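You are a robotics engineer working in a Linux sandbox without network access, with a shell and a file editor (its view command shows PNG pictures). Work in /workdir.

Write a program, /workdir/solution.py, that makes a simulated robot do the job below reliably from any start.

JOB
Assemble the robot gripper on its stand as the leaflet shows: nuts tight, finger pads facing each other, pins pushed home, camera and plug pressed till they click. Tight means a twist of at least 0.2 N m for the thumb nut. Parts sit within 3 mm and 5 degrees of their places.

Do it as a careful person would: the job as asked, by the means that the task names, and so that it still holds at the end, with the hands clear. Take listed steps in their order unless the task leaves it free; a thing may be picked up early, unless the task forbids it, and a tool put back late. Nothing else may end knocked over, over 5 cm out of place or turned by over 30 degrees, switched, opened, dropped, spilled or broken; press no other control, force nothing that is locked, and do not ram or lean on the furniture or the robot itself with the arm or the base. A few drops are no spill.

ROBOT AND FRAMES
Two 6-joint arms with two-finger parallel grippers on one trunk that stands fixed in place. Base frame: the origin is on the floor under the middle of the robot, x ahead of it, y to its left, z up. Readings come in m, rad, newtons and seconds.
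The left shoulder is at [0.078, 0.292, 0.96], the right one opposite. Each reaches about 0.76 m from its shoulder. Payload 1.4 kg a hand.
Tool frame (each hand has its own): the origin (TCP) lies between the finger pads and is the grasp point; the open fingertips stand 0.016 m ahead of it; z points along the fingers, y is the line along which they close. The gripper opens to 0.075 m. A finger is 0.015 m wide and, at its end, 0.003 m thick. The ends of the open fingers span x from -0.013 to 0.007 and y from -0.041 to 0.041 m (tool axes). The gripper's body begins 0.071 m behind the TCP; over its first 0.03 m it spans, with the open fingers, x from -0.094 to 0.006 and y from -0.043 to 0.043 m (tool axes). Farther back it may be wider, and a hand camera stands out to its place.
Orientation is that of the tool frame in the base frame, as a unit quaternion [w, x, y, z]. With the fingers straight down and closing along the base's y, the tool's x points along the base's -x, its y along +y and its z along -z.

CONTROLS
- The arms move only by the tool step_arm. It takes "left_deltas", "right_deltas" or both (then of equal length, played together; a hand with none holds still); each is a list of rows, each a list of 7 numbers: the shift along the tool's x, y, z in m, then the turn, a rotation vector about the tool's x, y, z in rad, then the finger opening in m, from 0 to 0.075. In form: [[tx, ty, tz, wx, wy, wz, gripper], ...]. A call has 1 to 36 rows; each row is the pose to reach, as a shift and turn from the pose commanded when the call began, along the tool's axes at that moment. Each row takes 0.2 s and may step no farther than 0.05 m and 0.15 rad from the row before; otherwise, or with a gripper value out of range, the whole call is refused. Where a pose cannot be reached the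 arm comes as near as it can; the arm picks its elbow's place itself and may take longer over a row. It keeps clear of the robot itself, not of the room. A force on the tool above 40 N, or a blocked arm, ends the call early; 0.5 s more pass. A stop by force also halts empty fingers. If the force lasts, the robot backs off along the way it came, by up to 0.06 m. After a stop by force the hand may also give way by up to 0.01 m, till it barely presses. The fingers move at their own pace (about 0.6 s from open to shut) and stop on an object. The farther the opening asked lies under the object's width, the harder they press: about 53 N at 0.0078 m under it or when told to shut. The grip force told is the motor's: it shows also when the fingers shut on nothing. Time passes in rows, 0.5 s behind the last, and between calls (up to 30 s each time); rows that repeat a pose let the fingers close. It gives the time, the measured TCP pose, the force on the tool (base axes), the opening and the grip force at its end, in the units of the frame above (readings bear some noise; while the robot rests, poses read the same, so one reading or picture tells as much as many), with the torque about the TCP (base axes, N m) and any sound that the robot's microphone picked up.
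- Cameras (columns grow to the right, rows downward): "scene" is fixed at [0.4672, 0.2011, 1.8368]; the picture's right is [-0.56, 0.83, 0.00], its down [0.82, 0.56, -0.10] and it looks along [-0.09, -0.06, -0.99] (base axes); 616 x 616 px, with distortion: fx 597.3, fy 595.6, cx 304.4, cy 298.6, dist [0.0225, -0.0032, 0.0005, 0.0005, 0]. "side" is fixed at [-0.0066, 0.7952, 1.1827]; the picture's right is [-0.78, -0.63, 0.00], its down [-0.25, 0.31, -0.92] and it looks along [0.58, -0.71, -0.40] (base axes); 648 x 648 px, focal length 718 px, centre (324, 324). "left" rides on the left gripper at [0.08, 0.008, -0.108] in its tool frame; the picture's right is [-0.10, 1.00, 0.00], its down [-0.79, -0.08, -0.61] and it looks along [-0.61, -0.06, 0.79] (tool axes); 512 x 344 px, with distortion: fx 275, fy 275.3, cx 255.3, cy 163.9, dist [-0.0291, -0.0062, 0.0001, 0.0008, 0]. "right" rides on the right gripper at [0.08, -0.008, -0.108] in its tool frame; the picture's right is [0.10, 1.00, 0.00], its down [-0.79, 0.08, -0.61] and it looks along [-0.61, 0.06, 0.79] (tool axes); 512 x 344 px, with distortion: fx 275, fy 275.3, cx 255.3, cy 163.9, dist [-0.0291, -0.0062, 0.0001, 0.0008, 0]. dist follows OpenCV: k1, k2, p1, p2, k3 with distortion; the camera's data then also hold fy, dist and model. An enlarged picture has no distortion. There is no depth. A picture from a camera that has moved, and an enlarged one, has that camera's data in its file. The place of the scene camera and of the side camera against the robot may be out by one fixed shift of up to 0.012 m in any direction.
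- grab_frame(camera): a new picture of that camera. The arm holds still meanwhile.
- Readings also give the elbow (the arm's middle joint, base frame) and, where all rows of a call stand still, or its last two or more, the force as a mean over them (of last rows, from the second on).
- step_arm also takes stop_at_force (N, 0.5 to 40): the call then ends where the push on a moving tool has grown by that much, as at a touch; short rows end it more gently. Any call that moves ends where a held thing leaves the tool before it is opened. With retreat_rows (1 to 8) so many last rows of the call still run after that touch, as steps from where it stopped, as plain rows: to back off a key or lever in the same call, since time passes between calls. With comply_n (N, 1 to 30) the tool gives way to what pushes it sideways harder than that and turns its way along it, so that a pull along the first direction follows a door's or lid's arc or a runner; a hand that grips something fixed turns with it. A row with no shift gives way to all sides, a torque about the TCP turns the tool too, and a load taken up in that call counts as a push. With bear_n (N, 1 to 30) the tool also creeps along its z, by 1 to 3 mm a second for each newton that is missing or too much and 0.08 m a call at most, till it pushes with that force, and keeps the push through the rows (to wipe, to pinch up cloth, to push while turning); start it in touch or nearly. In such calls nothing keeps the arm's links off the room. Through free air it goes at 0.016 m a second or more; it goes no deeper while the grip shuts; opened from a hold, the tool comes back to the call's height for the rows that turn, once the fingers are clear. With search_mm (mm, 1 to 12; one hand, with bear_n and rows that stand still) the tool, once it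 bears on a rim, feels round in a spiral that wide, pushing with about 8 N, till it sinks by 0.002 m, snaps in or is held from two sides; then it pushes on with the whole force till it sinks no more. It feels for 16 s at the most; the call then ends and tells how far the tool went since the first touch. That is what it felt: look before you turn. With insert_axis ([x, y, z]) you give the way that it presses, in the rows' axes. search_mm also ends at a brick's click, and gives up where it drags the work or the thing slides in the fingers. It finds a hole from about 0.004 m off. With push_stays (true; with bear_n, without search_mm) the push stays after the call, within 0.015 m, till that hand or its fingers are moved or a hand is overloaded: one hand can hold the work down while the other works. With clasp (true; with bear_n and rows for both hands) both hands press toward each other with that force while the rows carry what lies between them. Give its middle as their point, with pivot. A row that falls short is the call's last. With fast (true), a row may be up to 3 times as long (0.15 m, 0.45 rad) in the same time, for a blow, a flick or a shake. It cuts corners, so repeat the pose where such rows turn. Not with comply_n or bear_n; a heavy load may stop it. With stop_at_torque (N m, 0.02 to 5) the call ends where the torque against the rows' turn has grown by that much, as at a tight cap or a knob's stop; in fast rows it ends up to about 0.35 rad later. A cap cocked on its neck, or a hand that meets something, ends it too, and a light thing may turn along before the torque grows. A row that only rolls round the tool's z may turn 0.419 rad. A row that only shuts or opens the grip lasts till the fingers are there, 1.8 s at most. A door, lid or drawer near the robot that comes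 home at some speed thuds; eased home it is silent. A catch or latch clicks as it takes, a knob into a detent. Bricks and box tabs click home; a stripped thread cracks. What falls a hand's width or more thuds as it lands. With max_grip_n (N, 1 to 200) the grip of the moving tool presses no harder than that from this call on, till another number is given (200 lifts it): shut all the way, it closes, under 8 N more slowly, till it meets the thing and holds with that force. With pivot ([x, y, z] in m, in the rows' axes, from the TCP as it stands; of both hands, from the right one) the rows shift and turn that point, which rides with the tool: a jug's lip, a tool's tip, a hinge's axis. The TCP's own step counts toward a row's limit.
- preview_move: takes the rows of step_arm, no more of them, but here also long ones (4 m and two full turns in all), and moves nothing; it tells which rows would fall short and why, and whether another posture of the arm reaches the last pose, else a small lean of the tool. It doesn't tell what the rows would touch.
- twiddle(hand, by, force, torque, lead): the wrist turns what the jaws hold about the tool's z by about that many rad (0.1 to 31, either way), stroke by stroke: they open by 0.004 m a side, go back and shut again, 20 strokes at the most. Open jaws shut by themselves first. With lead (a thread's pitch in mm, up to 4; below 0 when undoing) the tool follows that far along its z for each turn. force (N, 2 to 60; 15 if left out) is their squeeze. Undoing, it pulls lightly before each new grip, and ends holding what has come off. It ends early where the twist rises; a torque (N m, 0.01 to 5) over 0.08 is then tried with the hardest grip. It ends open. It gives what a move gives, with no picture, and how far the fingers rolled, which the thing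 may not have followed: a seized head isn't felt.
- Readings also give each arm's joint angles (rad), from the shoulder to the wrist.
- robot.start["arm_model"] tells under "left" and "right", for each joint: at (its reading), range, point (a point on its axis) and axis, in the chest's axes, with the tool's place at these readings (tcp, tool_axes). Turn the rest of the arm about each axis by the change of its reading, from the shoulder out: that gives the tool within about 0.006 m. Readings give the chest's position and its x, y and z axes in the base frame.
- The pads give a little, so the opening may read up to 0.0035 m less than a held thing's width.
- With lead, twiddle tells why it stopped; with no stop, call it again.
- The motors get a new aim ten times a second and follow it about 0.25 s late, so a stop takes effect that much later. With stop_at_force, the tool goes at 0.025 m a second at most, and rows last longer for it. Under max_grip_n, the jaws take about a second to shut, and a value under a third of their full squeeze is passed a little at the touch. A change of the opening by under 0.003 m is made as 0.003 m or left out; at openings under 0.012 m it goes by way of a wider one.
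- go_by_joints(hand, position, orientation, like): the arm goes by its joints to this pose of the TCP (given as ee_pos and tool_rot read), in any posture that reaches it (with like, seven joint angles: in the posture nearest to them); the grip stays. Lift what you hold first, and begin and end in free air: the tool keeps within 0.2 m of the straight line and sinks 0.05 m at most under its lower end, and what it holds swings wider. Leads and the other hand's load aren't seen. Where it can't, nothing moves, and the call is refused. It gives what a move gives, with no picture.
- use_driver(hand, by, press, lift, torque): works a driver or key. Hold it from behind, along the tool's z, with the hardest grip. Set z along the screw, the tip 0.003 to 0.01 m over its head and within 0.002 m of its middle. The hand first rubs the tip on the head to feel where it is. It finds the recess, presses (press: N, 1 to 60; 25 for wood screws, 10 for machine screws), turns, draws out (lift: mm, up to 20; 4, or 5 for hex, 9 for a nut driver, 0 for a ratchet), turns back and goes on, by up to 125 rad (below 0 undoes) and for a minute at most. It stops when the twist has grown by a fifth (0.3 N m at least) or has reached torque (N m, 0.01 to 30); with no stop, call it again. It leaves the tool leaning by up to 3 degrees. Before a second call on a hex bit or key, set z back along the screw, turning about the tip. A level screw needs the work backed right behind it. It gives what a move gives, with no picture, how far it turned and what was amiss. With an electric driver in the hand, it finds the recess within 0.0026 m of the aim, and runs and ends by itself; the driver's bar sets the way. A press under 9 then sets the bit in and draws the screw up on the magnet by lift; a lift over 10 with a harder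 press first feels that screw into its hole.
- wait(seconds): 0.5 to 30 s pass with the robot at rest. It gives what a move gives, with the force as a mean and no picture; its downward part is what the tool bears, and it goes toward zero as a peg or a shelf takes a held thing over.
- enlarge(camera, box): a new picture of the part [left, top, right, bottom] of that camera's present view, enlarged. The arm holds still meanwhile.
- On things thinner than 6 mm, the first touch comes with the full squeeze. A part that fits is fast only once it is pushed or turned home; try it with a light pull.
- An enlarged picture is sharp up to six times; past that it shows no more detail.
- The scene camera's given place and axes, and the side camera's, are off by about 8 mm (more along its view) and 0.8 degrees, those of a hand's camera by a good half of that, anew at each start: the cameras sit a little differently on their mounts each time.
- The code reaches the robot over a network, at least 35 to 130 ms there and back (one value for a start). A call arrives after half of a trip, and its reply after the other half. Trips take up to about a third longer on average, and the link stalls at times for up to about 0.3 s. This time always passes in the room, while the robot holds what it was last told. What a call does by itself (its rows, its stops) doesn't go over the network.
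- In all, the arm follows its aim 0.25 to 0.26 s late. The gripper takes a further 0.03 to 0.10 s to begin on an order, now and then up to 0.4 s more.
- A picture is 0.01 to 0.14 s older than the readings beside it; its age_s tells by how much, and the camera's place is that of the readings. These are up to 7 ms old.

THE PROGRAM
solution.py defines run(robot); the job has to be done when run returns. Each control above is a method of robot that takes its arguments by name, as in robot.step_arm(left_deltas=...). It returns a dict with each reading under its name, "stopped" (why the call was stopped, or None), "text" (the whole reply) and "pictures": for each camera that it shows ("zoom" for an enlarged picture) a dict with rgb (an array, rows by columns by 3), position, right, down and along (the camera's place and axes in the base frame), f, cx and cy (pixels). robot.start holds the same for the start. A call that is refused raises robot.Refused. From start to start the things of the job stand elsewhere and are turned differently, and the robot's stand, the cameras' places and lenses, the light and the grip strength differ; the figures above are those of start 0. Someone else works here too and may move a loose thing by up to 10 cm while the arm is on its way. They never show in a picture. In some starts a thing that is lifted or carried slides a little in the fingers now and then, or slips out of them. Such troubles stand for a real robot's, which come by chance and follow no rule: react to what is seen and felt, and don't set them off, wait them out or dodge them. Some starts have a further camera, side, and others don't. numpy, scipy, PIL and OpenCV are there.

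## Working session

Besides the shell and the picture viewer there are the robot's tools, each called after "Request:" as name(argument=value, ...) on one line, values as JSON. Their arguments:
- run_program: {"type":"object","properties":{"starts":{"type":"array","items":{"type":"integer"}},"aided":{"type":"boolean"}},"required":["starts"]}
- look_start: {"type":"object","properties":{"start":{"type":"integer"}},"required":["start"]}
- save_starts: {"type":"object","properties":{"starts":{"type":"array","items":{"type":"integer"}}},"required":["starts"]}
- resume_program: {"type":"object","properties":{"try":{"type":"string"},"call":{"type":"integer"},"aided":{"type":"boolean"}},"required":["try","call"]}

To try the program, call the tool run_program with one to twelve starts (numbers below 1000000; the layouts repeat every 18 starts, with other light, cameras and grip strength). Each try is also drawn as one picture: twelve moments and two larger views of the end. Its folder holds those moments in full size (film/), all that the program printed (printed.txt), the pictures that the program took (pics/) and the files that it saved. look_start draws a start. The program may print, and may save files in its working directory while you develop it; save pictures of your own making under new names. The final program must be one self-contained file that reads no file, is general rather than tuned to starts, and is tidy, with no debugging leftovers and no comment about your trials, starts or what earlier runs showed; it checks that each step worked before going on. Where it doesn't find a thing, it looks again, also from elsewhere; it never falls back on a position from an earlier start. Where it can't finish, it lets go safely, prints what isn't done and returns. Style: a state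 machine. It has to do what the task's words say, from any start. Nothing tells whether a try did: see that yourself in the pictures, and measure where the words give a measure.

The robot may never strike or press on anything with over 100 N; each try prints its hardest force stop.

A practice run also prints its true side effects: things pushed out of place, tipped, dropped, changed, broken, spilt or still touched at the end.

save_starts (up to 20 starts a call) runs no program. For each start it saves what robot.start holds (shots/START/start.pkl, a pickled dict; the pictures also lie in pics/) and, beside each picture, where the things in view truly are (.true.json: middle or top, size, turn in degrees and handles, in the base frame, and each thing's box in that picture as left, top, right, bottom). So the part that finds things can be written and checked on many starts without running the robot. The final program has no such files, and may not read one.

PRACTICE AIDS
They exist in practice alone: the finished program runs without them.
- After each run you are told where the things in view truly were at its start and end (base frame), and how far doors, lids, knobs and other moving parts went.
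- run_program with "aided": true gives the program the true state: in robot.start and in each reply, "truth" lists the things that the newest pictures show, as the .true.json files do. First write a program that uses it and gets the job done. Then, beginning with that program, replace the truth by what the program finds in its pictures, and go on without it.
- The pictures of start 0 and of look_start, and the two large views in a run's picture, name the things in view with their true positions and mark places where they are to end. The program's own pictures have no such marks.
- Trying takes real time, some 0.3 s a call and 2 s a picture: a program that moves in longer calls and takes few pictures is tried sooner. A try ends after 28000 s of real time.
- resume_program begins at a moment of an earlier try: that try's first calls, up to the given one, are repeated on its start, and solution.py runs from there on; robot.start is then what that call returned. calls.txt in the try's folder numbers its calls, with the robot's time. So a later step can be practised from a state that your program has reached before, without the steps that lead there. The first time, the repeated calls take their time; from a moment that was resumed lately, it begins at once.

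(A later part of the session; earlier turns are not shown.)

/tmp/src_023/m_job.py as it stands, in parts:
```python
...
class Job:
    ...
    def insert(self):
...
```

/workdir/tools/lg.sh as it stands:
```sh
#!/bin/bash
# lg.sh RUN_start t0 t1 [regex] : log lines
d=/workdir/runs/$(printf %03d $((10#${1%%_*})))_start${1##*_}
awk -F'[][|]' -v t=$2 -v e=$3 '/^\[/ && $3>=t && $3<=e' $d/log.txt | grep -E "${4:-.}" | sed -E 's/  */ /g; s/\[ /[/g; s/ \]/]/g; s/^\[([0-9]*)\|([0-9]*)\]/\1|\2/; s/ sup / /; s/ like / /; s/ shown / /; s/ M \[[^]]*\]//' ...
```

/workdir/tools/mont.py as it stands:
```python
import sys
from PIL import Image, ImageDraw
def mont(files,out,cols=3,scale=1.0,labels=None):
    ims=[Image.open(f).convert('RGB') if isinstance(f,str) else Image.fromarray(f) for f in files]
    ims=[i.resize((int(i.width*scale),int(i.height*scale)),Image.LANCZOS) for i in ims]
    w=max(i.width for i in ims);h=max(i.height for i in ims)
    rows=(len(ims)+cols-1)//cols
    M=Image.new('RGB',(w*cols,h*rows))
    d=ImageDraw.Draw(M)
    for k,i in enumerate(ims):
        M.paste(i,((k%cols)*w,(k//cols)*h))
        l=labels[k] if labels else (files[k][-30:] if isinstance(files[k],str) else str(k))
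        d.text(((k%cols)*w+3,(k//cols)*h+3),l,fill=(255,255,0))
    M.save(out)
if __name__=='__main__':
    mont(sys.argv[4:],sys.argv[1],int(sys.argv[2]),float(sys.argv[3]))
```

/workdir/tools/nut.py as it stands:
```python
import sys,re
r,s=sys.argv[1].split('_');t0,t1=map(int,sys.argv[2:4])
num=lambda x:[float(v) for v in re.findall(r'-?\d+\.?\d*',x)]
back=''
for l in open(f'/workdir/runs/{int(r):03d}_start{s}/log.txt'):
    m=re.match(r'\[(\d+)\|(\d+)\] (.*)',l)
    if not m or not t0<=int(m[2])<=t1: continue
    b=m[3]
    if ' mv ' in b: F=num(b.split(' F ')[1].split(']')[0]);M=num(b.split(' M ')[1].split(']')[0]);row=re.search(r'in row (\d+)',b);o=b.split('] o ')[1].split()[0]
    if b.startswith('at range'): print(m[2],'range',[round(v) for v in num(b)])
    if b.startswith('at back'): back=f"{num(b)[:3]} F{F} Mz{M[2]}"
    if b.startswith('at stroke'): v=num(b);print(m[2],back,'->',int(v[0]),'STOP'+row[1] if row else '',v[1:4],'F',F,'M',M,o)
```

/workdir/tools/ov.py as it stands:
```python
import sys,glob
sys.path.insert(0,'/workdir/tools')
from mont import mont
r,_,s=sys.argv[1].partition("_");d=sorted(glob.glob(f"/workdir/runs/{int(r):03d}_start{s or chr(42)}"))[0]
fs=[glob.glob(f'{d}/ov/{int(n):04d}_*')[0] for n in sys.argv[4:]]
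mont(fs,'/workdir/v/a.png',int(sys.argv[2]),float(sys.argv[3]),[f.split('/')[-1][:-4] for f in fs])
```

Request:
resume_program(try="036_start45", call=280)

```text
start 45: the program ran to its end; ended at 180 s after 12 calls; force stops 1, the hardest at 40 N; side effects: grip nut1 is still touched; picture: runs/037_start45/film.png
truly, at the start (base frame, m): spacer plate middle [0.56, 0.106, 0.726], turned -131.0 degrees; camera bracket middle [0.303, -0.209, 0.725], turned 47.0 degrees; gripper body middle [0.612, 0.041, 0.753], turned -134.0 degrees; padded finger middle [0.448, -0.028, 0.754], turned 76.0 degrees; lock pin middle [0.432, -0.256, 0.727], turned -155.0 degrees; padded finger middle [0.517, -0.153, 0.76], turned 45.0 degrees; lock pin middle [0.409, -0.171, 0.727], turned -150.0 degrees; thumb nut middle [0.402, -0.053, 0.733], turned -106.0 degrees; thumb nut middle [0.559, -0.076, 0.733], turned 96.0 degrees; wrist camera middle [0.721, 0.109, 0.736], turned 55.0 degrees; link plug middle [0.465, -0.226, 0.727], turned -70.0 degrees; pop shield middle [0.206, -0.431, 0.812], turned -135.0 degrees; battery middle [0.252, -0.384, 0.749], turned -135.0 degrees; shock cradle middle [0.166, -0.315, 0.74], turned -135.0 degrees; stem middle [0.103, -0.364, 0.744], turned -135.0 degrees; leaflet middle [0.614, -0.254, 0.867], turned -137.0 degrees
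truly, at the end (base frame, m): spacer plate middle [0.56, 0.106, 0.726], turned -131.0 degrees; camera bracket middle [0.303, -0.209, 0.725], turned 47.0 degrees; gripper body middle [0.612, 0.041, 0.753], turned -134.0 degrees; padded finger middle [0.448, -0.028, 0.754], turned 76.0 degrees; lock pin middle [0.432, -0.256, 0.727], turned -155.0 degrees; padded finger middle [0.517, -0.153, 0.76], turned 45.0 degrees; lock pin middle [0.409, -0.171, 0.727], turned -150.0 degrees; thumb nut middle [0.402, -0.053, 0.733], turned -106.0 degrees; thumb nut middle [0.16, -0.402, 1.006], turned -21.0 degrees; wrist camera middle [0.721, 0.109, 0.736], turned 55.0 degrees; link plug middle [0.465, -0.226, 0.727], turned -70.0 degrees; pop shield middle [0.206, -0.431, 0.812], turned -135.0 degrees; stem middle [0.103, -0.364, 0.744], turned -135.0 degrees; battery middle [0.252, -0.384, 0.749], turned -135.0 degrees; shock cradle middle [0.166, -0.315, 0.74], turned -135.0 degrees; leaflet middle [0.232, -0.642, 0.867], turned -135.0 degrees
up q [ 0.654  0.417  1.924  0.71   1.287 -0.891] aim-q [  -0.   27.   16. -112.    6.    8.]
0.799999999999983 ['stops so far: 1, the hardest at 40 N']
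anch q [ 0.655  0.419  1.924  0.709  1.287 -0.893] aim-q [-1. -2.  1.  1.  0.  2.]
up q [ 0.651  0.352  1.845  0.861  1.288 -0.892] aim-q [ 2. -7. -4. -2. -1. -4.]
down q [ 0.659  0.416  1.931  0.712  1.286 -0.893] aim-q [ 3. 10. -5. -5.  1.  2.]
up q [ 0.657  0.361  1.839  0.86   1.286 -0.894] aim-q [ -2. -17.   4.   0.   1.  -2.]
down q [ 0.662  0.42   1.928  0.711  1.286 -0.893] aim-q [ 0.  8. -3. -4.  1.  2.]
0.9000000000000057 ['stops so far: 1, the hardest at 40 N']
anch q [ 0.662  0.421  1.926  0.712  1.286 -0.893] aim-q [ 0. -1.  2. -0.  0.  0.]
up q [ 0.659  0.356  1.854  0.851  1.286 -0.893] aim-q [ -2. -10. -10.  11.  -1.  -4.]
down q [ 0.664  0.43   1.922  0.717  1.287 -0.895] aim-q [  1.   0.   7. -10.  -1.   4.]
0.8000000000000114 ['stops so far: 1, the hardest at 40 N']
anch q [ 0.671  0.44   1.932  0.724  1.291 -0.885] aim-q [ 3. -0.  0.  2.  6. -0.]
fold q [ 0.68  -0.485  2.008  1.455  1.577  0.706] aim-q [-7. -2. -5.  8. -3. -3.]
park q [-1.015 -0.469  1.997  1.462  1.568  0.687] aim-q [ 3.  1. -8.  6. -7.  5.]
```

```bash
cd /workdir; python3 tools/st.py 36 | cut -c1-900; for s in 38 40 42 43 52; do echo == $s; grep -E "at twist" runs/036_start$s/log.txt | sed -E 's/^\[([0-9]*)\|([0-9]*)\] at twist/\2/' | tr '\n' ';' | cut -c1-700; echo; done
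```

```text
036_start38 SURVEY | 206 plat r2 p1 z1.3 | 248 brac r2 p1 z0.4 | 282 body r0 p1 z0.7 | 343 nut r2 p1 s36 z1.1 | 610 nut l3 p1 s30 z1.5 REGRIP s1 z0.8 | 852 fing r1 p1 z-0.2 | 894 fing l7 p1 z-0.3 | 946 pin r3 p1 z0.3 | 1005 pin r3 p1 z0.6 | 1059 came l7~ | 1090 came l1 p1 "snap z0.3 | 1153 plug r15~ | 1182 plug r4 | 1188 plug r4 !something holds the hand back RECOVER | 1200 plug r7 p2 z3.4 REGRIP "snap z-0.5 FINISH1326 

036_start40 SURVEY | 181 came l24~ BACK_OFF | 213 came l27~ | 271 plug r10~ | 317 plat l2 p1 z0.9 | 363 brac l2 p1 z0.7 | 402 body l0 p1 z0.8 | 457 nut l2 p1 s37 z0.8 | 711 nut l7~ | 737 nut r3 p1 s28 z0.9 | 924 fing l0 p1 z-0.4 | 980 fing l5~ | 1007 fing l10~ | 1031 fing l1 p1 z-0.4 | 1074 pin l3 p1 z0.8 | 1130 pin l6 p1 z0.7 | 1192 came r6~ | 1223 came r1 p1 "snap z0.1 | 1283 plug l4 p1 "snap z-0.6 FINISH1366 

036_start42 SURVEY | 184 fing r4~ | 225 plat r2 p1 z0.9 | 264 brac r2 p1 z0.7 | 306 body l2 p1 z1.4 | 415 nut l3 "thud !the thumb nut has left the hand RECOVER FIND442 | 472 nut l4 p1 s33 z0.6 | 724 came l10~ | 778 nut r1 | 793 nut r1 p1 s47 z-3.5 REGRIP s13 z-4.1 REGRIP s13 z-4.3 | 1334 fing r0 p1 z-0.3 | 1386 fing r0 p1 z0.2 | 1435 pin r3 p1 z0.9 | 1505 pin r3 p1 z0.6 | 1563 came r6~ | 1589 came r2 p1 "snap z0.1 | 1671 plug r15~ | 1694 plug r4 | 1700 plug r4 p7 "snap z-0.3 FINISH1858 

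036_start43 SURVEY FIND158 | 212 came l21~ | 256 came r7~ | 296 plat l2 p1 z0.8 | 350 came l4~ | 383 brac r21~ !something holds the hand back RECOVER | 411 brac r24~ !something holds the hand back RECOVER | 432 brac r25~ PUT_BACK | 476 brac r19~ FIND495 | 514 brac r25~ | 555 brac l5 p1 z0.2 | 598 body l0 p1 z0.5 | 651 nut l3 p1 s33 z0.6 | 887 nut r4 p1 s31 z1.0 | 1122 fing l1 p4 z-0.4 | 1190 fing l2 p1 z-0.4 | 1237 pin l3 p1 z0.9 | 1292 pin r4 p3 z0.8 | 1372 came l6~ | 1404 came r1 p1 "snap z-0.0 | 1480 plug r4 p1 "snap z-0.7 FINISH1556 

036_start45 SURVEY | 173 nut r16~ !stopped in row 5 (right hand): the force on the tool passed  RECOVER !something holds the hand back RECOVER !something holds the hand back RECOVER !something holds the hand back RECOVER !something holds the hand back RECOVER !something holds the hand back RECOVER !something holds the hand back RECOVER !something holds the hand back RECOVER !something holds the hand back RECOVER 

036_start52 SURVEY | 183 fing r5~ | 225 pin r23~ !something holds the hand back RECOVER | 243 pin r26~ !something holds the hand back RECOVER | 259 pin r29~ !something holds the hand back RECOVER | 276 pin r29~ PUT_BACK | 306 pin r12~ | 349 came r12~ BACK_OFF | 387 came r15~ BACK_OFF | 421 came r18~ BACK_OFF | 455 came r21~ BACK_OFF | 488 came r23~ BACK_OFF | 521 came r24~ | 570 plat r6 p1 z0.8 | 609 brac r9~ | 630 brac r2 p1 z0.6 | 662 body l1 p2 z0.2 | 710 nut r3 p1 s36 z0.5 | 918 nut l3 p1 s39 z0.7 | 1166 fing r0 p1 z-0.4 | 1216 fing l1 p2 z-0.3 | 1264 pin r3 p1 z1.0 | 1320 pin r4 p2 z1.6 | 1387 came l6~ | 1415 came l2 p1 "snap z-0.2 | 1488 plug r15~ BACK_OFF | 1506 plug r18~ | 1531 plug r4 | 1537 plug r5 !something holds the hand back RECOVER | 1547 plug l5 p1 z5.0 REGRIP "snap z-0.4 FINISH1678 

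== 38
580 [-0.09, 0.22, 0.07] 1.6;582 [-0.01, 0.05, 0.2] 3.9;583 [-0.01, -0.01, 0.18] 6.8;585 [-0.11, 0.21, 0.3] 10.0;586 [-0.12, 0.13, 0.27] 12.7;594 [-0.05, 0.53, 0.14] 1.8;596 [0.01, 0.2, 0.27] 3.9;597 [-0.19, 0.02, 0.42] 5.8;801 [0.15, -0.15, 0.26] 1.2;803 [0.19, -0.11, 0.27] 3.7;805 [0.09, -0.14, 0.31] 6.5;806 [0.27, 0.3, 0.31] 9.1;808 [0.27, 0.13, 0.37] 12.0;817 [0.28, 0.01, 0.42] 0.8;841 [0.25, -0.04, 0.43] -0.0;

== 40
682 [0.07, -0.45, 0.14] 2.5;684 [0.09, -0.52, 0.32] 5.2;685 [0.02, -0.53, 0.28] 8.1;687 [0.01, -0.46, 0.24] 11.1;689 [-0.3, -0.63, 0.19] 14.3;697 [0.31, -0.45, 0.32] 0.4;699 [0.36, -0.39, 0.45] 2.2;909 [-0.04, 0.07, 0.16] 1.3;911 [0.06, -0.22, 0.19] 3.9;912 [-0.01, -0.02, 0.27] 6.6;914 [-0.09, 0.09, 0.26] 9.3;916 [0.13, 0.15, 0.58] 12.1;

== 42
696 [0.11, -0.05, 0.37] 1.4;697 [-0.09, -0.18, 0.23] 4.3;699 [-0.11, -0.18, 0.35] 6.8;701 [0.07, 0.05, 0.28] 9.8;702 [0.18, 0.4, 0.26] 12.3;712 [-0.02, -0.08, 0.44] 0.8;

== 43
861 [0.16, -0.18, 0.19] 1.7;862 [0.17, -0.18, 0.17] 4.7;864 [0.17, -0.23, 0.22] 7.6;865 [0.15, -0.17, 0.15] 10.1;867 [0.14, -0.23, 0.21] 13.0;875 [0.15, 0.28, 0.36] 0.9;876 [0.08, 0.13, 0.53] 3.2;1078 [0.29, -0.03, 0.36] 1.3;1080 [-0.19, 0.22, 0.3] 3.8;1082 [-0.12, 0.07, 0.25] 6.7;1083 [-0.02, 0.02, 0.31] 9.5;1085 [0.0, -0.03, 0.32] 12.6;1092 [0.01, 0.08, 0.15] 1.1;1093 [0.05, 0.07, 0.38] 3.4;1095 [-0.12, 0.06, 0.32] 5.9;1097 [0.0, -0.14, 0.33] 8.8;1098 [-0.02, 0.01, 0.37] 11.8;1107 [0.0, 0.18, 0.33] 2.3;1109 [-0.05, 0.06, 0.29] 5.3;1110 [0.0, 0.14, 0.31] 8.5;1112 [-0.22, 0.58, 0.47] 11.7;

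== 52
903 [0.19, 0.12, 0.13] 2.5;905 [0.06, 0.22, 0.11] 5.2;906 [0.09, 0.32, 0.22] 8.0;908 [0.15, -0.16, 0.12] 10.9;909 [0.02, 0.47, 0.44] 14.1;1139 [0.12, 0.28, 0.14] 1.3;1141 [-0.02, 0.1, 0.2] 3.9;1142 [-0.11, 0.02, 0.27] 7.0;1144 [-0.02, 0.17, 0.23] 9.8;1145 [-0.11, -0.18, 0.39] 12.9;1155 [0.23, 0.03, 0.34] 0.6;1156 [0.18, 0.18, 0.41] 2.6;
```

```bash
cd /workdir; W=170 tools/lg.sh 36_42 778 830 | grep -v 'fit#' | grep -v ' mv ' | head -30; python3 tools/nut.py 36_42 793 1334 | awk 'NR<5 || NR%5==0' | cut -c1-170; W=170 tools/lg.sh 36_42 1100 1334 'seat|examine|fit.*nut'
```

```text
615|778 PLAN thumb nut right 1.1 True take [0.158 -0.083 -0.984] leave [-0.087 0.151 -0.985] [0.485 -0.148 0.791]
615|778 STATE take
617|782 route 2 0.8
623|787 examine thumb nut 0.56 sur 4 0.65 [1.3 -0.2 0.3 -0.9 -2.7 14.]
624|787 STATE choose
631|793 PLAN thumb nut right 1.1 True take [0.206 -0.1 -0.973] leave [-0.087 0.151 -0.985] [0.485 -0.148 0.791]
631|793 STATE take
631|793 route 2 0.0
636|796 examine thumb nut 0.18 sur 2 0.68 [0.7 -0.5 5.2 1.5 3.2 -0.1]
639|797 servo [-1.4 -0.6 2. -0.1 -0.3 0.2]
641|798 servo [0.5 -1.3 0.5 0. 0.1 -0.1]
643|799 servo [1. -0.4 3.8 0. -0. -0.]
645|800 servo [0.9 0.2 1.2 0. 0. 0.]
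647|801 servo [1.1 0.1 0. -0.1 -0. -0.1]
649|803 STATE carry
650|804 examine thumb nut 0.31 sur 0 0.55 [0.2 -1.8 -5.6 0.8 0. -0.]
650|804 STATE bring
650|805 route 4 1.5
653|812 examine thumb nut 0.53 sur 0 None
655|813 STATE enter
657|815 examine thumb nut 0.53 sur 0 None
659|816 servo [0.5 0.1 3.3 -0.2 0.3 0.2]
662|817 servo [-0.5 -0. 1.3 -0.1 -0.2 0.]
666|820 at peck [0. 0.] [0.249 0.892] [1.5 0.7 5.8 -0. -1. 0.1]
667|821 at ease [1.2 -0.3 3.3 -0.1 -0.3 0.1]
667|821 STATE screw
667|821 at range -37 29
669|824 at back [-1.3 3. 3.8 0.8 0.5 28.5]
670|828 at stroke 66 False [0.1 1.4 3.9 -0.1 0.5 -37.1]
671|830 at back [-0.4 -0.7 -1.2 -0.1 0.3 28.6]
821 range [-37, 29]
828 [-1.3, 3.0, 3.8] F[4.1, 2.2, -0.4] Mz-0.07 -> 66  [0.1, 1.4, 3.9] F [4.9, 0.6, 1.6] M [0.02, 0.04, 0.1] 17.7
834 [-0.4, -0.7, -1.2] F[-4.4, -0.4, -0.4] Mz-0.03 -> 66  [-0.0, 0.7, 0.1] F [4.8, 2.3, 0.0] M [0.02, 0.0, 0.05] 24.3
840 [-0.8, -1.1, 0.3] F[-5.3, -1.6, -1.3] Mz-0.04 -> 66  [-0.3, 0.7, 0.3] F [5.2, 0.8, -0.2] M [0.03, 0.05, 0.06] 24.4
846 [0.5, 0.6, 0.1] F[-5.7, -1.3, -0.1] Mz-0.07 -> 66  [2.8, 1.4, 1.0] F [6.0, 1.4, 0.0] M [-0.07, 0.0, 0.06] 24.8
875 [0.4, -1.8, -0.4] F[-9.6, -3.0, 0.3] Mz-0.04 -> 66  [1.6, 1.4, 1.2] F [4.5, 0.5, 0.2] M [-0.08, 0.02, 0.07] 24.8
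905 [1.1, 0.2, -0.6] F[-3.9, -1.0, 0.5] Mz-0.03 -> 66  [2.4, 0.6, -0.3] F [-3.4, 0.7, 0.5] M [0.03, -0.08, 0.1] 24.8
935 [1.2, 0.6, -0.1] F[-8.5, -2.1, 0.1] Mz-0.03 -> 66  [0.1, 1.4, 0.8] F [4.0, 0.2, 0.3] M [-0.02, 0.0, 0.06] 24.8
967 [-1.0, -0.3, -0.3] F[-6.0, -1.2, -0.4] Mz-0.05 -> 66  [0.8, 1.2, 0.9] F [4.3, -0.4, -0.2] M [-0.02, 0.0, 0.03] 24.7
998 [1.7, -0.3, -1.8] F[-8.8, -1.7, -0.6] Mz-0.07 -> 66  [-0.5, 0.6, -0.1] F [0.7, -0.8, -1.2] M [-0.01, -0.04, 0.05] 24.7
1035 [-0.2, 1.5, 0.6] F[-3.1, -0.2, -0.1] Mz-0.06 -> 65  [0.9, 0.9, 1.4] F [1.1, -0.5, 0.9] M [-0.02, -0.04, 0.02] 24.8
1065 [0.1, -0.7, 0.9] F[-4.0, -1.2, -0.3] Mz-0.05 -> 66  [0.6, 1.6, 1.2] F [-2.4, 0.0, 0.4] M [-0.04, -0.06, 0.01] 24.7
1095 [-0.2, 0.0, 0.7] F[5.4, 1.7, 0.4] Mz-0.03 -> 66  [0.9, 0.5, -0.4] F [-0.3, 0.9, -0.8] M [-0.04, 0.01, 0.02] 24.7
1135 [-0.2, 0.1, 1.1] F[-6.7, -2.4, 0.7] Mz-0.03 -> 66  [-0.4, 0.7, 1.3] F [-4.4, -0.8, 0.5] M [-0.03, -0.1, 0.03] 24.7
1166 [0.5, -1.4, 0.8] F[-4.8, -2.0, 0.0] Mz-0.06 -> 66  [1.2, 2.0, 1.1] F [3.3, 1.8, -0.3] M [-0.04, -0.04, 0.01] 24.7
1202 [1.7, 0.2, 0.9] F[4.3, 2.1, 0.1] Mz-0.05 -> 65  [0.5, 0.5, 0.2] F [0.7, 0.6, 1.6] M [-0.08, -0.03, 0.01] 24.6
1246 [2.2, 0.2, -0.1] F[-7.4, -2.6, 0.3] Mz-0.04 -> 65  [0.0, 1.1, 0.6] F [3.2, 0.1, -0.4] M [-0.01, 0.0, 0.06] 24.7
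1278 [-0.1, 0.2, 0.0] F[-2.7, -1.1, 1.2] Mz-0.06 -> 66  [0.2, 1.0, -0.0] F [4.3, 1.6, -0.3] M [0.0, 0.07, 0.04] 24.6
1313 [-0.1, -0.3, 0.7] F[-6.5, -1.0, -0.5] Mz-0.05 -> 66  [-0.1, 1.0, 1.2] F [4.3, 1.5, 1.2] M [0.02, 0.07, 0.06] 24.6
769|1116 fit#344 right nut13 0.63 0.75 175 sur 3 z3.3 d [0.2 -0.1 -3.9 -0.3 0.2 -0.] sd 2.6 1.1
769|1116 seat [0.1 -0. -3.5 -0.2 0.2 -0.] 0.6802498701657793
774|1122 fit#348 right nut13 0.67 0.72 140 sur 5 z4.0 d [-0.1 -0.1 -0.8 -0.1 0. -0.] sd 0.8 0.9
776|1123 fit#349 right nut13 0.61 0.73 138 sur 3 z3.5 d [-0.1 1. -0.9 -0. 0.2 -0.] sd 0.8 0.8
778|1124 fit#350 right nut13 0.60 0.75 138 sur 2 z3.5 d [0.1 0.7 -0.2 0.1 -0. -0.1] sd 0.6 0.8
813|1221 fit#354 right nut13 0.67 0.77 140 sur 3 z3.3 d [0.1 -0.3 -4.1 0. 0.2 0.] sd 2.6 1.1
813|1221 seat [0. -0.2 -4.1 0. 0.2 0.] 0.6725309588629607
818|1228 fit#358 right nut13 0.66 0.76 139 sur 1 z4.1 d [-0. 0.1 -0.3 -0.3 0.1 -0.] sd 0.7 0.9
820|1229 fit#359 right nut13 0.60 0.74 136 sur 3 z3.5 d [-0.6 0.7 -1.2 0.1 0.2 -0.1] sd 0.8 0.8
822|1230 fit#360 right nut13 0.61 0.76 138 sur 0 z3.5 d [-0. 0.5 -0.3 0.1 0.1 0.] sd 0.6 0.8
857|1325 fit#364 right nut13 0.62 0.73 174 sur 3 z3.3 d [0.2 -0.3 -3.9 -0.4 0.3 -0.] sd 2.6 1.1
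857|1325 seat [0.1 0.1 -3.4 -0.3 0.3 0.] 0.705799432491606
860|1328 fit#365 right nut9 0.66 0.82 196 sur 0 z4.6 d [0. 0.2 -0.1 -0.1 0. 0.] sd 0.9 0.7
862|1329 fit#369 right nut13 0.51 0.74 141 sur 3 z5.5 d [0.3 0. -0.8 -0.1 0.1 -0.] sd 0.8 0.9
862|1329 seat [0.3 0.1 -4.3 -0.3 0.4 0.] 0.36195078340656456
```

```bash
cd /workdir; ls runs/036_start42/ov | awk -F_ '($2>=615 && $2<=660 || $2>=769 && $2<=770|| $2>=860 && $2<=862) && /nut/' | tr '\n' ' '; W=170 tools/lg.sh 36_42 415 472 'STATE|cand|examine|MISH|heard' | cut -c1-170
```

```text
0312_624_right_nut13.jpg 0319_631_scene_nut13.jpg 0322_637_right_nut13.jpg 0323_639_right_nut13.jpg 0324_641_right_nut13.jpg 0325_643_right_nut13.jpg 0326_645_right_nut13.jpg 0327_647_right_nut13.jpg 0328_650_right_nut13.jpg 0329_653_right_nut13.jpg 0333_657_right_nut13.jpg 0337_659_right_nut13.jpg 0344_769_right_nut13.jpg 0365_860_right_nut9.jpg 0369_862_right_nut13.jpg 368|415 STATE take
374|426 examine thumb nut 0.66 sur 1 0.70 [-0.4 0.1 0.1 0. 0.3 -0.2]
383|432 STATE carry
384|433 examine thumb nut 0.42 sur 1 0.45 [-0. -0.6 -0.5 1.3 -0. -0.]
384|433 STATE bring
385|435 mv l 9 [-80.3 -108.5 -7. 28.6 1.4 33.5 0.] F [0.9, -0.4, 0.1] o 0.0 40.7 STOP stopped in row 8 (left hand): the held thing left the tool; the commanded pose is no
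385|435 MISHAP the thumb nut has left the hand
385|435 STATE recover
387|437 STATE choose
394|442 STATE find
401|449 cand scene nut 0.60 [0.447 0.064]
405|453 examine thumb nut 0.24 sur 11 0.64 [-0.5 0.1 27.1 -179.9 -1.1 0.2]
406|453 STATE choose
414|472 STATE take
```

```bash
cd /workdir; python3 tools/ov.py 36_42 3 0.8 312 322 328 333 344 365; W=170 tools/lg.sh 36_42 440 800 'nut' | grep -v ' mv ' | grep -E "nut13|examine|PLAN" | head -20
```

```text
401|449 fit#208 scene nut13 0.63 0.92 97 sur 0 z5.9 d [-0.1 0.1 -0. -0. -0. 0.2] sd 21.2 5.1
405|453 examine thumb nut 0.24 sur 11 0.64 [-0.5 0.1 27.1 -179.9 -1.1 0.2]
406|453 fit#210 left nut13 0.70 0.92 146 sur 0 z1.9 d [0.4 -0. 0.3 -0. 0.1 0.4] sd 21.2 5.1
414|472 PLAN thumb nut left 3.9 True take [0.638 -0.068 -0.767] leave [0.167 -0.62 -0.766] [0.485 -0.034 0.792]
420|482 examine thumb nut 0.60 sur 1 0.61 [-0.6 0.2 0.3 -0. -0.1 -5.]
433|494 examine thumb nut 0.35 sur 1 0.38 [0. -1. -0.8 2.1 -0.2 -0.]
435|501 examine thumb nut 0.31 sur 0 0.31 [1.7 0.6 -1.4 -0.7 3.6 0.]
441|506 examine thumb nut 0.36 sur 1 0.34 [-0.4 -0. 0.1 0.2 0.2 -0.]
554|728 fit#260 left nut13 0.77 0.94 146 sur 1 z5.9 d [0.4 0. 0.1 -0. 0.2 0.3] sd 0.9 4.3
584|755 fit#278 scene nut13 0.53 0.98 163 sur 2 z5.9 d [-0.1 -0.2 -0.2 0.1 0. 3.4] sd 0.6 3.7
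590|760 fit#283 left nut13 0.59 0.86 162 sur 2 z5.6 d [0.1 -0.2 0. 0.1 0. 1.4] sd 0.4 3.2
591|761 examine thumb nut 0.49 sur 0 0.53 [0.2 -0.1 0.2 -0. -0.3 0.7]
591|761 fit#284 left nut13 0.59 0.85 163 sur 0 z5.6 d [0.1 -0.1 0.1 0.1 -0. 0.3] sd 0.4 2.7
597|765 fit#291 scene nut13 0.50 0.90 47 sur 0 z5.9 d [0. -0. 0. 0.1 -0. 0.3] sd 0.4 2.5
607|772 fit#301 left nut13 0.49 0.84 164 sur 1 z5.9 d [0.1 0. 0.1 -0.1 0.1 -1.5] sd 0.3 2.5
608|772 examine thumb nut 0.43 sur 0 0.58 [0.3 0.4 32.3 -179.2 -11.2 0.4]
609|773 fit#302 left nut13 0.65 0.94 177 sur 0 z2.1 d [0.1 -0.5 -0.6 -0.4 0.1 0.5] sd 21.9 8.7
615|778 PLAN thumb nut right 1.1 True take [0.158 -0.083 -0.984] leave [-0.087 0.151 -0.985] [0.485 -0.148 0.791]
623|787 examine thumb nut 0.56 sur 4 0.65 [1.3 -0.2 0.3 -0.9 -2.7 14.]
624|787 fit#312 right nut13 0.74 1.00 174 sur 0 z1.8 d [0.3 0. 0.6 0.3 -0.4 0.6] sd 21.9 8.7
```

View /workdir/v/a.png

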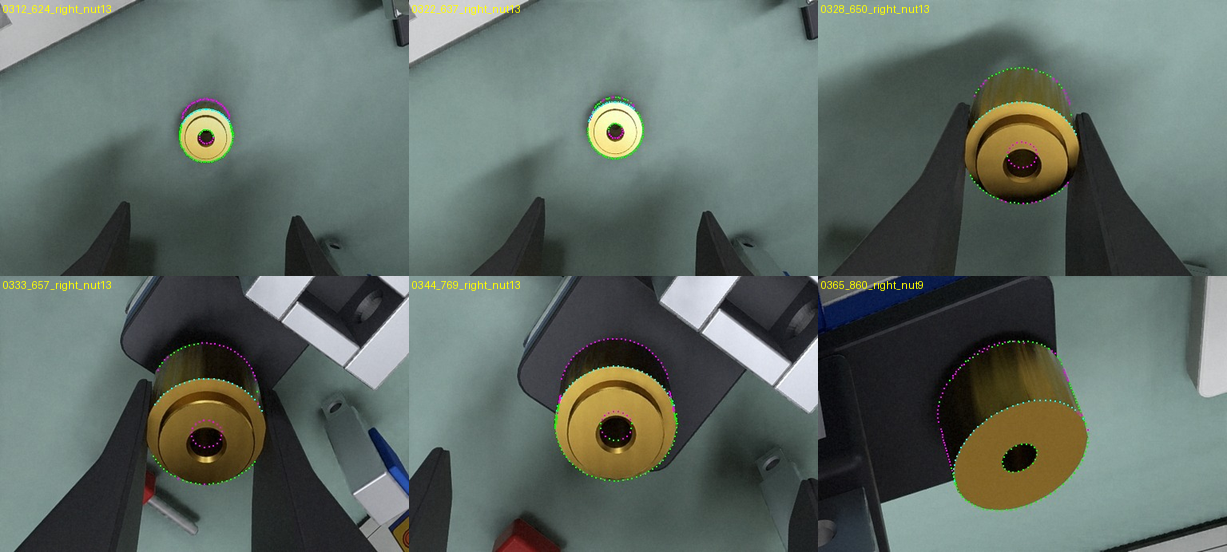

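```bash
cd /workdir; W=150 tools/lg.sh 36_43 383 412 | grep -v 'fit#' | head -32; echo; W=150 tools/lg.sh 36_52 225 244 | grep -v 'fit#' | head -30
```

```text
381|383 PLAN camera bracket right 21.2 False take [-0.041 0.17 -0.985] leave [-0.087 0.15 -0.985] [0.448 -0.097 0.72]
381|383 STATE take
382|386 mv l 30 [94.3 -310.2 -223.9 -0. -2.2 139.5 62.4] F [2.2, 0.9, 2.3] o 62.3 0.1 
383|388 mv r 12 [198. -16.7 -21.9 -9.3 8.8 -86.3 75.] F [-0.1, -2.1, -2.6] o 75.0 0.1 
383|388 route 4 3.1
384|390 mv r 23 [-230.5 141.7 271.8 -13.6 -1.9 -116.5 49.] F [-0.1, -0.1, 1.5] o 49.0 0.0 
389|393 examine camera bracket 0.69 sur 5 0.73 [0.2 0.2 0.6 0.3 -0.1 -0.1]
390|393 mv r 2 [-2.5 7.2 35.6 -0.8 0.8 0.8 49.] F [0.9, -0.6, 2.0] o 49.0 0.1 
391|394 servo [1.1 -1.8 -0.8 0.4 -0. -0.]
392|394 mv r 3 [0.5 0.3 18.9 0.3 -0.1 -0.1 49.] F [-2.9, -1.9, 3.9] o 49.0 0.0 
393|395 servo [1.5 -0.7 9.4 0.3 0. -0.2]
394|396 mv r 1 [3.6 -0.8 5.4 0.3 -0. -0. 49.] F [-0.7, 0.2, 6.1] o 48.8 0.1 
395|396 mv r 1 [-0.2 0.5 3.5 -0.1 -0.2 -0.2 49.] F [-3.4, -1.9, 7.4] o 48.8 0.1 
396|397 mv r 1 [0.2 0.3 3.2 0. 0.1 -0.2 49.] F [-7.7, -4.1, 9.9] o 48.7 0.0 
397|398 mv r 1 [-0.4 0.4 2.9 0.1 0.1 -0.3 49.] F [-4.8, -1.5, 11.8] o 48.7 0.1 
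397|398 MISHAP something holds the hand back
397|398 STATE recover
398|398 mv r 5 [-3.1 -9.1 -73.6 0.7 -0.1 0.9 49.] F [0.4, -0.2, -2.4] o 49.0 0.1 
398|399 STATE choose
411|407 cand scene 
415|411 PLAN camera bracket right 24.2 False take [-0.04 0.17 -0.985] leave [-0.087 0.15 -0.985] [0.448 -0.097 0.72]
415|411 STATE take
415|411 route 2 0.3
416|412 mv r 1 [2. 1.8 2. -0.1 -0.3 -0.1 49.] F [1.9, 1.2, -1.0] o 49.0 0.1 

241|225 PLAN lock pin right 22.7 False take [0.313 0.122 -0.942] leave [0.296 0.171 -0.94] [0.418 0.083 0.727]
241|225 STATE take
241|225 route 3 0.7
242|227 mv r 10 [-77.6 -83.3 71.3 19.9 16.9 33.8 31.] F [-5.3, -1.9, 0.6] o 31.1 0.1 
246|229 examine lock pin 0.82 sur 0 0.83 [0.3 0.7 0.4 0.2 -0. -0.2]
247|230 mv r 3 [-1.5 -0.3 54.8 -0.1 -0.1 -0.2 31.] F [-4.2, -0.7, 0.7] o 31.1 0.2 
248|231 servo [0.5 0. -0.8 0.1 -0.1 -0.]
249|231 mv r 3 [1. -1.1 18.7 0.3 -0.1 -0.1 31.] F [-5.0, -4.2, 4.4] o 31.0 0.2 
250|232 servo [2.8 2. 11.8 -0.2 -0.1 -0.1]
251|232 mv r 1 [3.7 2.4 7.6 -0.5 0.2 -0. 31.] F [-6.3, -3.9, 7.0] o 31.0 0.1 
252|233 mv r 1 [2. 0.7 4.5 -0.1 -0.1 -0.1 31.] F [-3.2, -3.9, 8.9] o 31.0 0.1 
253|233 mv r 1 [1.5 0.6 4.6 -0.1 -0.2 -0.1 31.] F [-3.6, -4.4, 12.1] o 30.8 0.0 
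254|234 mv r 1 [2.8 0.6 4.1 -0.1 0.1 -0.1 31.] F [-4.6, -4.6, 13.7] o 30.8 0.0 
254|234 MISHAP something holds the hand back
254|234 STATE recover
255|235 mv r 6 [-14.3 -3.6 -78.2 0.6 0.5 0.3 31.] F [0.5, -0.4, -1.9] o 31.1 0.0 
255|235 STATE choose
264|243 PLAN lock pin right 25.7 False take [0.314 0.122 -0.942] leave [0.296 0.171 -0.94] [0.418 0.083 0.727]
264|243 STATE take
264|243 route 2 0.0
265|244 mv r 1 [3.2 1.8 -22.6 -0.2 -0.3 -0.1 31.] F [6.7, 2.4, -0.8] o 31.1 0.0 
```

```bash
cd /workdir; ls runs/036_start43/ov | awk -F_ '($2>=384 && $2<=398)' | tr '\n' ' '; echo; ls runs/036_start52/ov | awk -F_ '($2>=242 && $2<=255)' | tr '\n' ' '; W=150 tools/lg.sh 36_52 349 388 | grep -v 'fit#' | head -24
```

```text
0215_386_right_jaws.jpg 0216_387_right_pin6.jpg 0217_388_right_finger13.jpg 0218_389_right_bracket1.jpg 0219_391_right_bracket1.jpg 0220_393_right_bracket1.jpg 
0119_244_right_jaws.jpg 0120_245_right_stand0.jpg 0121_246_right_pin7.jpg 0122_248_right_pin7.jpg 0123_250_right_pin7.jpg 393|349 PLAN wrist camera right 12.4 False take [-0.176 0.746 -0.642] leave [0.557 -0.321 -0.766] [0.395 0.01 0.729]
393|349 STATE take
393|349 route 3 0.6
394|357 mv r 15 [-59.8 -124.4 -9.2 -51.7 -5.4 -51.1 68.] F [-2.3, -0.2, 0.6] o 68.0 0.0 
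399|361 examine wrist camera 0.67 sur 1 0.69 [0. -0. 0. -0.2 0. 0.3]
400|362 mv r 3 [-0.9 -0.3 56.6 -0.5 0.6 0.1 68.] F [-3.8, -0.5, 1.3] o 68.0 0.1 
401|362 servo [0.2 -1.2 -0.4 0.2 -0.2 -0.6]
402|363 mv r 5 [0.3 -0.4 36.3 -0. -0.3 -0.6 68.] F [-2.4, -1.5, 2.9] o 68.0 0.1 
403|364 servo [2.6 2.8 5. -0.1 -0. 0.4]
404|364 mv r 1 [3.8 4.3 5.5 -0.3 0.1 0.6 68.] F [-0.2, -0.6, 0.2] o 68.0 0.1 
405|364 mv r 1 [-6.9 -2.7 -3.7 0.6 -0.3 -0.7 68.] F [2.6, 0.3, -1.9] o 68.0 0.1 
406|365 mv r 1 [-1.4 -1.4 -2.7 -0.1 -0.4 -0.1 68.] F [0.2, 0.1, -0.8] o 68.0 0.0 
407|365 servo [-0.8 0.4 -0.7 -0.1 0. -0.1]
408|366 mv r 3 [0. -0. 0.6 0. -0. 0.1 0.] F [-2.67, -0.96, 0.18] o 53.6 52.4 
409|367 mv r 3 [0.2 0.1 -0.1 0. 0.1 0.2 68.] F [-1.44, -0.75, 0.24] o 67.7 0.1 
409|367 STATE back_off
410|368 mv r 8 [-3.5 -1.6 -71. 0.4 0. -0. 68.] F [0.9, 1.1, -1.0] o 67.7 0.1 
411|369 examine wrist camera 0.70 sur 2 0.70 [0. 0. 0.1 -0.1 0. 0.1]
411|369 STATE choose
422|387 PLAN wrist camera right 15.4 False take [-0.17 0.747 -0.643] leave [0.557 -0.321 -0.766] [0.395 0.01 0.729]
422|387 STATE take
422|387 route 2 0.0
```

```bash
cd /workdir; python3 - <<'E'
import sys,glob
sys.path.insert(0,'tools')
from mont import mont
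fs=[glob.glob(f'runs/036_start43/ov/{n:04d}_*')[0] for n in (215,219,220)]+[glob.glob(f'runs/036_start52/ov/{n:04d}_*')[0] for n in (119,120,123)]
fs+=[f for f in sorted(glob.glob('runs/036_start52/ov/*')) if 395<=int(f.split('_')[2])<=408 and ('camera' in f or 'jaws' in f)]
fs=fs[:7]+[fs[-1]]+[fs[-3]]
mont(fs,'v/a.png',3,0.85,[f.split('/')[-1][:-4] for f in fs])
E
```

```text
(no output)
```

View /workdir/v/a.png

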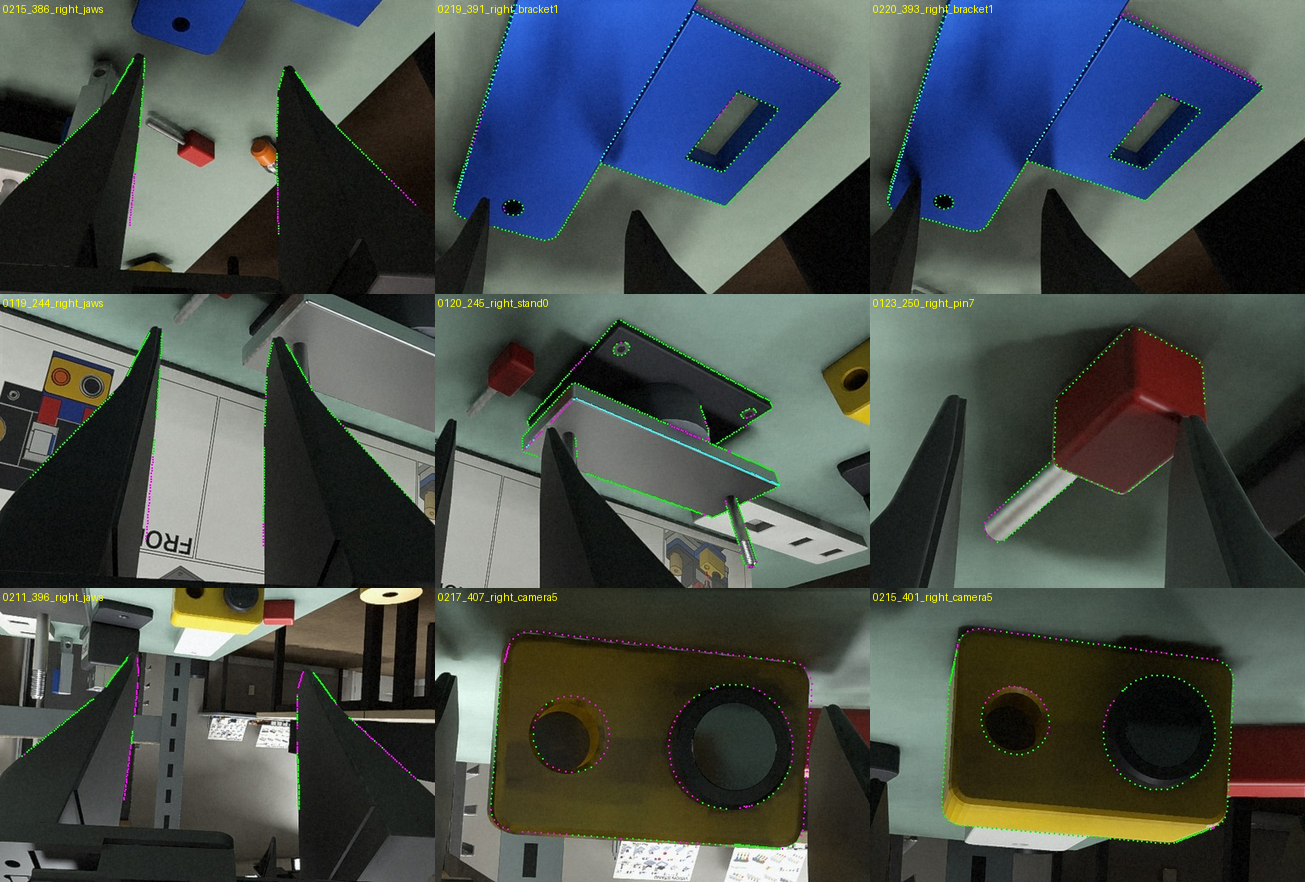

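```bash
cd /workdir; export OMP_NUM_THREADS=1; cat tools/plans.py; ls runs/036_start43/ck* runs/036_start52/ck* | sed 's/.*start//' | tr '\n' ' ' | cut -c1-900
```

```text
import sys; sys.path.insert(0,'/workdir/tools')
def log(*a): pass
exec(open('/workdir/tools/dev.py').read())
src=open('/workdir/src/z_dev.py').read();exec(src[src.index('def upgrade'):src.index('def run(')])
for run in sys.argv[1:]:
    run,_,k=run.partition('@')
    fs=sorted(glob.glob(f'/workdir/runs/{run}/ck_*'),key=lambda f:int(f.split('ck_')[1].split('_')[0]))
    job=upgrade(load(fs[int(k or 0)]),None);w=job.world;out=[]
    [w.room.explain(t.shape,t.T) for t in w.things if t.trust>SURE]
    todo=[s for s in job.steps if not s.done]
    for i,step in enumerate(todo):
        if i and todo[i-1].kind is step.kind: continue
        for t in job.loose(step.kind):
            t0=time.time();p=Plan(w,t,step,(),[Ghost(b.kind,b.goal()) for b in todo[:i]])
            out.append(f"{t.kind.name.split()[-1][:4]} {p.total:.0f}"+('' if p.total==np.inf else f"{p.hand.name[0]}{'' if p.final else '~'}{'w33' if t.kind is PLUG and p.width>.03 else ''}")+(f"({time.time()-t0:.0f}s)" if time.time()-t0>4 else ''))
    print(run,'; '.join(out),flush=True)
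43/ck_1017_choose.pkl 43/ck_1071_choose.pkl 43/ck_1140_choose.pkl 43/ck_1219_choose.pkl 43/ck_1249_choose.pkl 43/ck_1317_choose.pkl 43/ck_1388_choose.pkl 43/ck_1389_end.pkl 43/ck_176_choose.pkl 43/ck_193_choose.pkl 43/ck_236_choose.pkl 43/ck_275_choose.pkl 43/ck_333_choose.pkl 43/ck_370_choose.pkl 43/ck_398_choose.pkl 43/ck_430_choose.pkl 43/ck_486_choose.pkl 43/ck_510_choose.pkl 43/ck_539_choose.pkl 43/ck_579_choose.pkl 43/ck_642_choose.pkl 43/ck_691_choose.pkl 43/ck_818_choose.pkl 43/ck_952_choose.pkl 52/ck_1032_choose.pkl 52/ck_1086_choose.pkl 52/ck_1139_choose.pkl 52/ck_1204_choose.pkl 52/ck_1274_choose.pkl 52/ck_1308_choose.pkl 52/ck_1372_choose.pkl 52/ck_1387_choose.pkl 52/ck_1420_choose.pkl 52/ck_1428_choose.pkl 52/ck_1445_choose.pkl 52/ck_1571_choose.pkl 52/ck_1572_end.pkl 52/ck_187_choose.pkl 52/ck_229_choose.pkl 52/ck_255_choose.pkl 52/ck_278_choose.pkl 52/ck_302_choose.pkl 52/
```

```bash
cd /workdir; python3 - <<'E'
import sys,glob
sys.path.insert(0,'tools')
from mont import mont
import cv2
fs=[]
for n in (7,16,9,8,10,11):
    im=cv2.imread(glob.glob(f'shots/{n}/pics/*scene.png')[0]);cv2.imwrite(f'/tmp/s{n}.png',im[90:560,70:540]);fs.append(f'/tmp/s{n}.png')
mont(fs,'v/a.png',3,1.0,[f[5:-4] for f in fs])
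E
```

```text
(no output)
```

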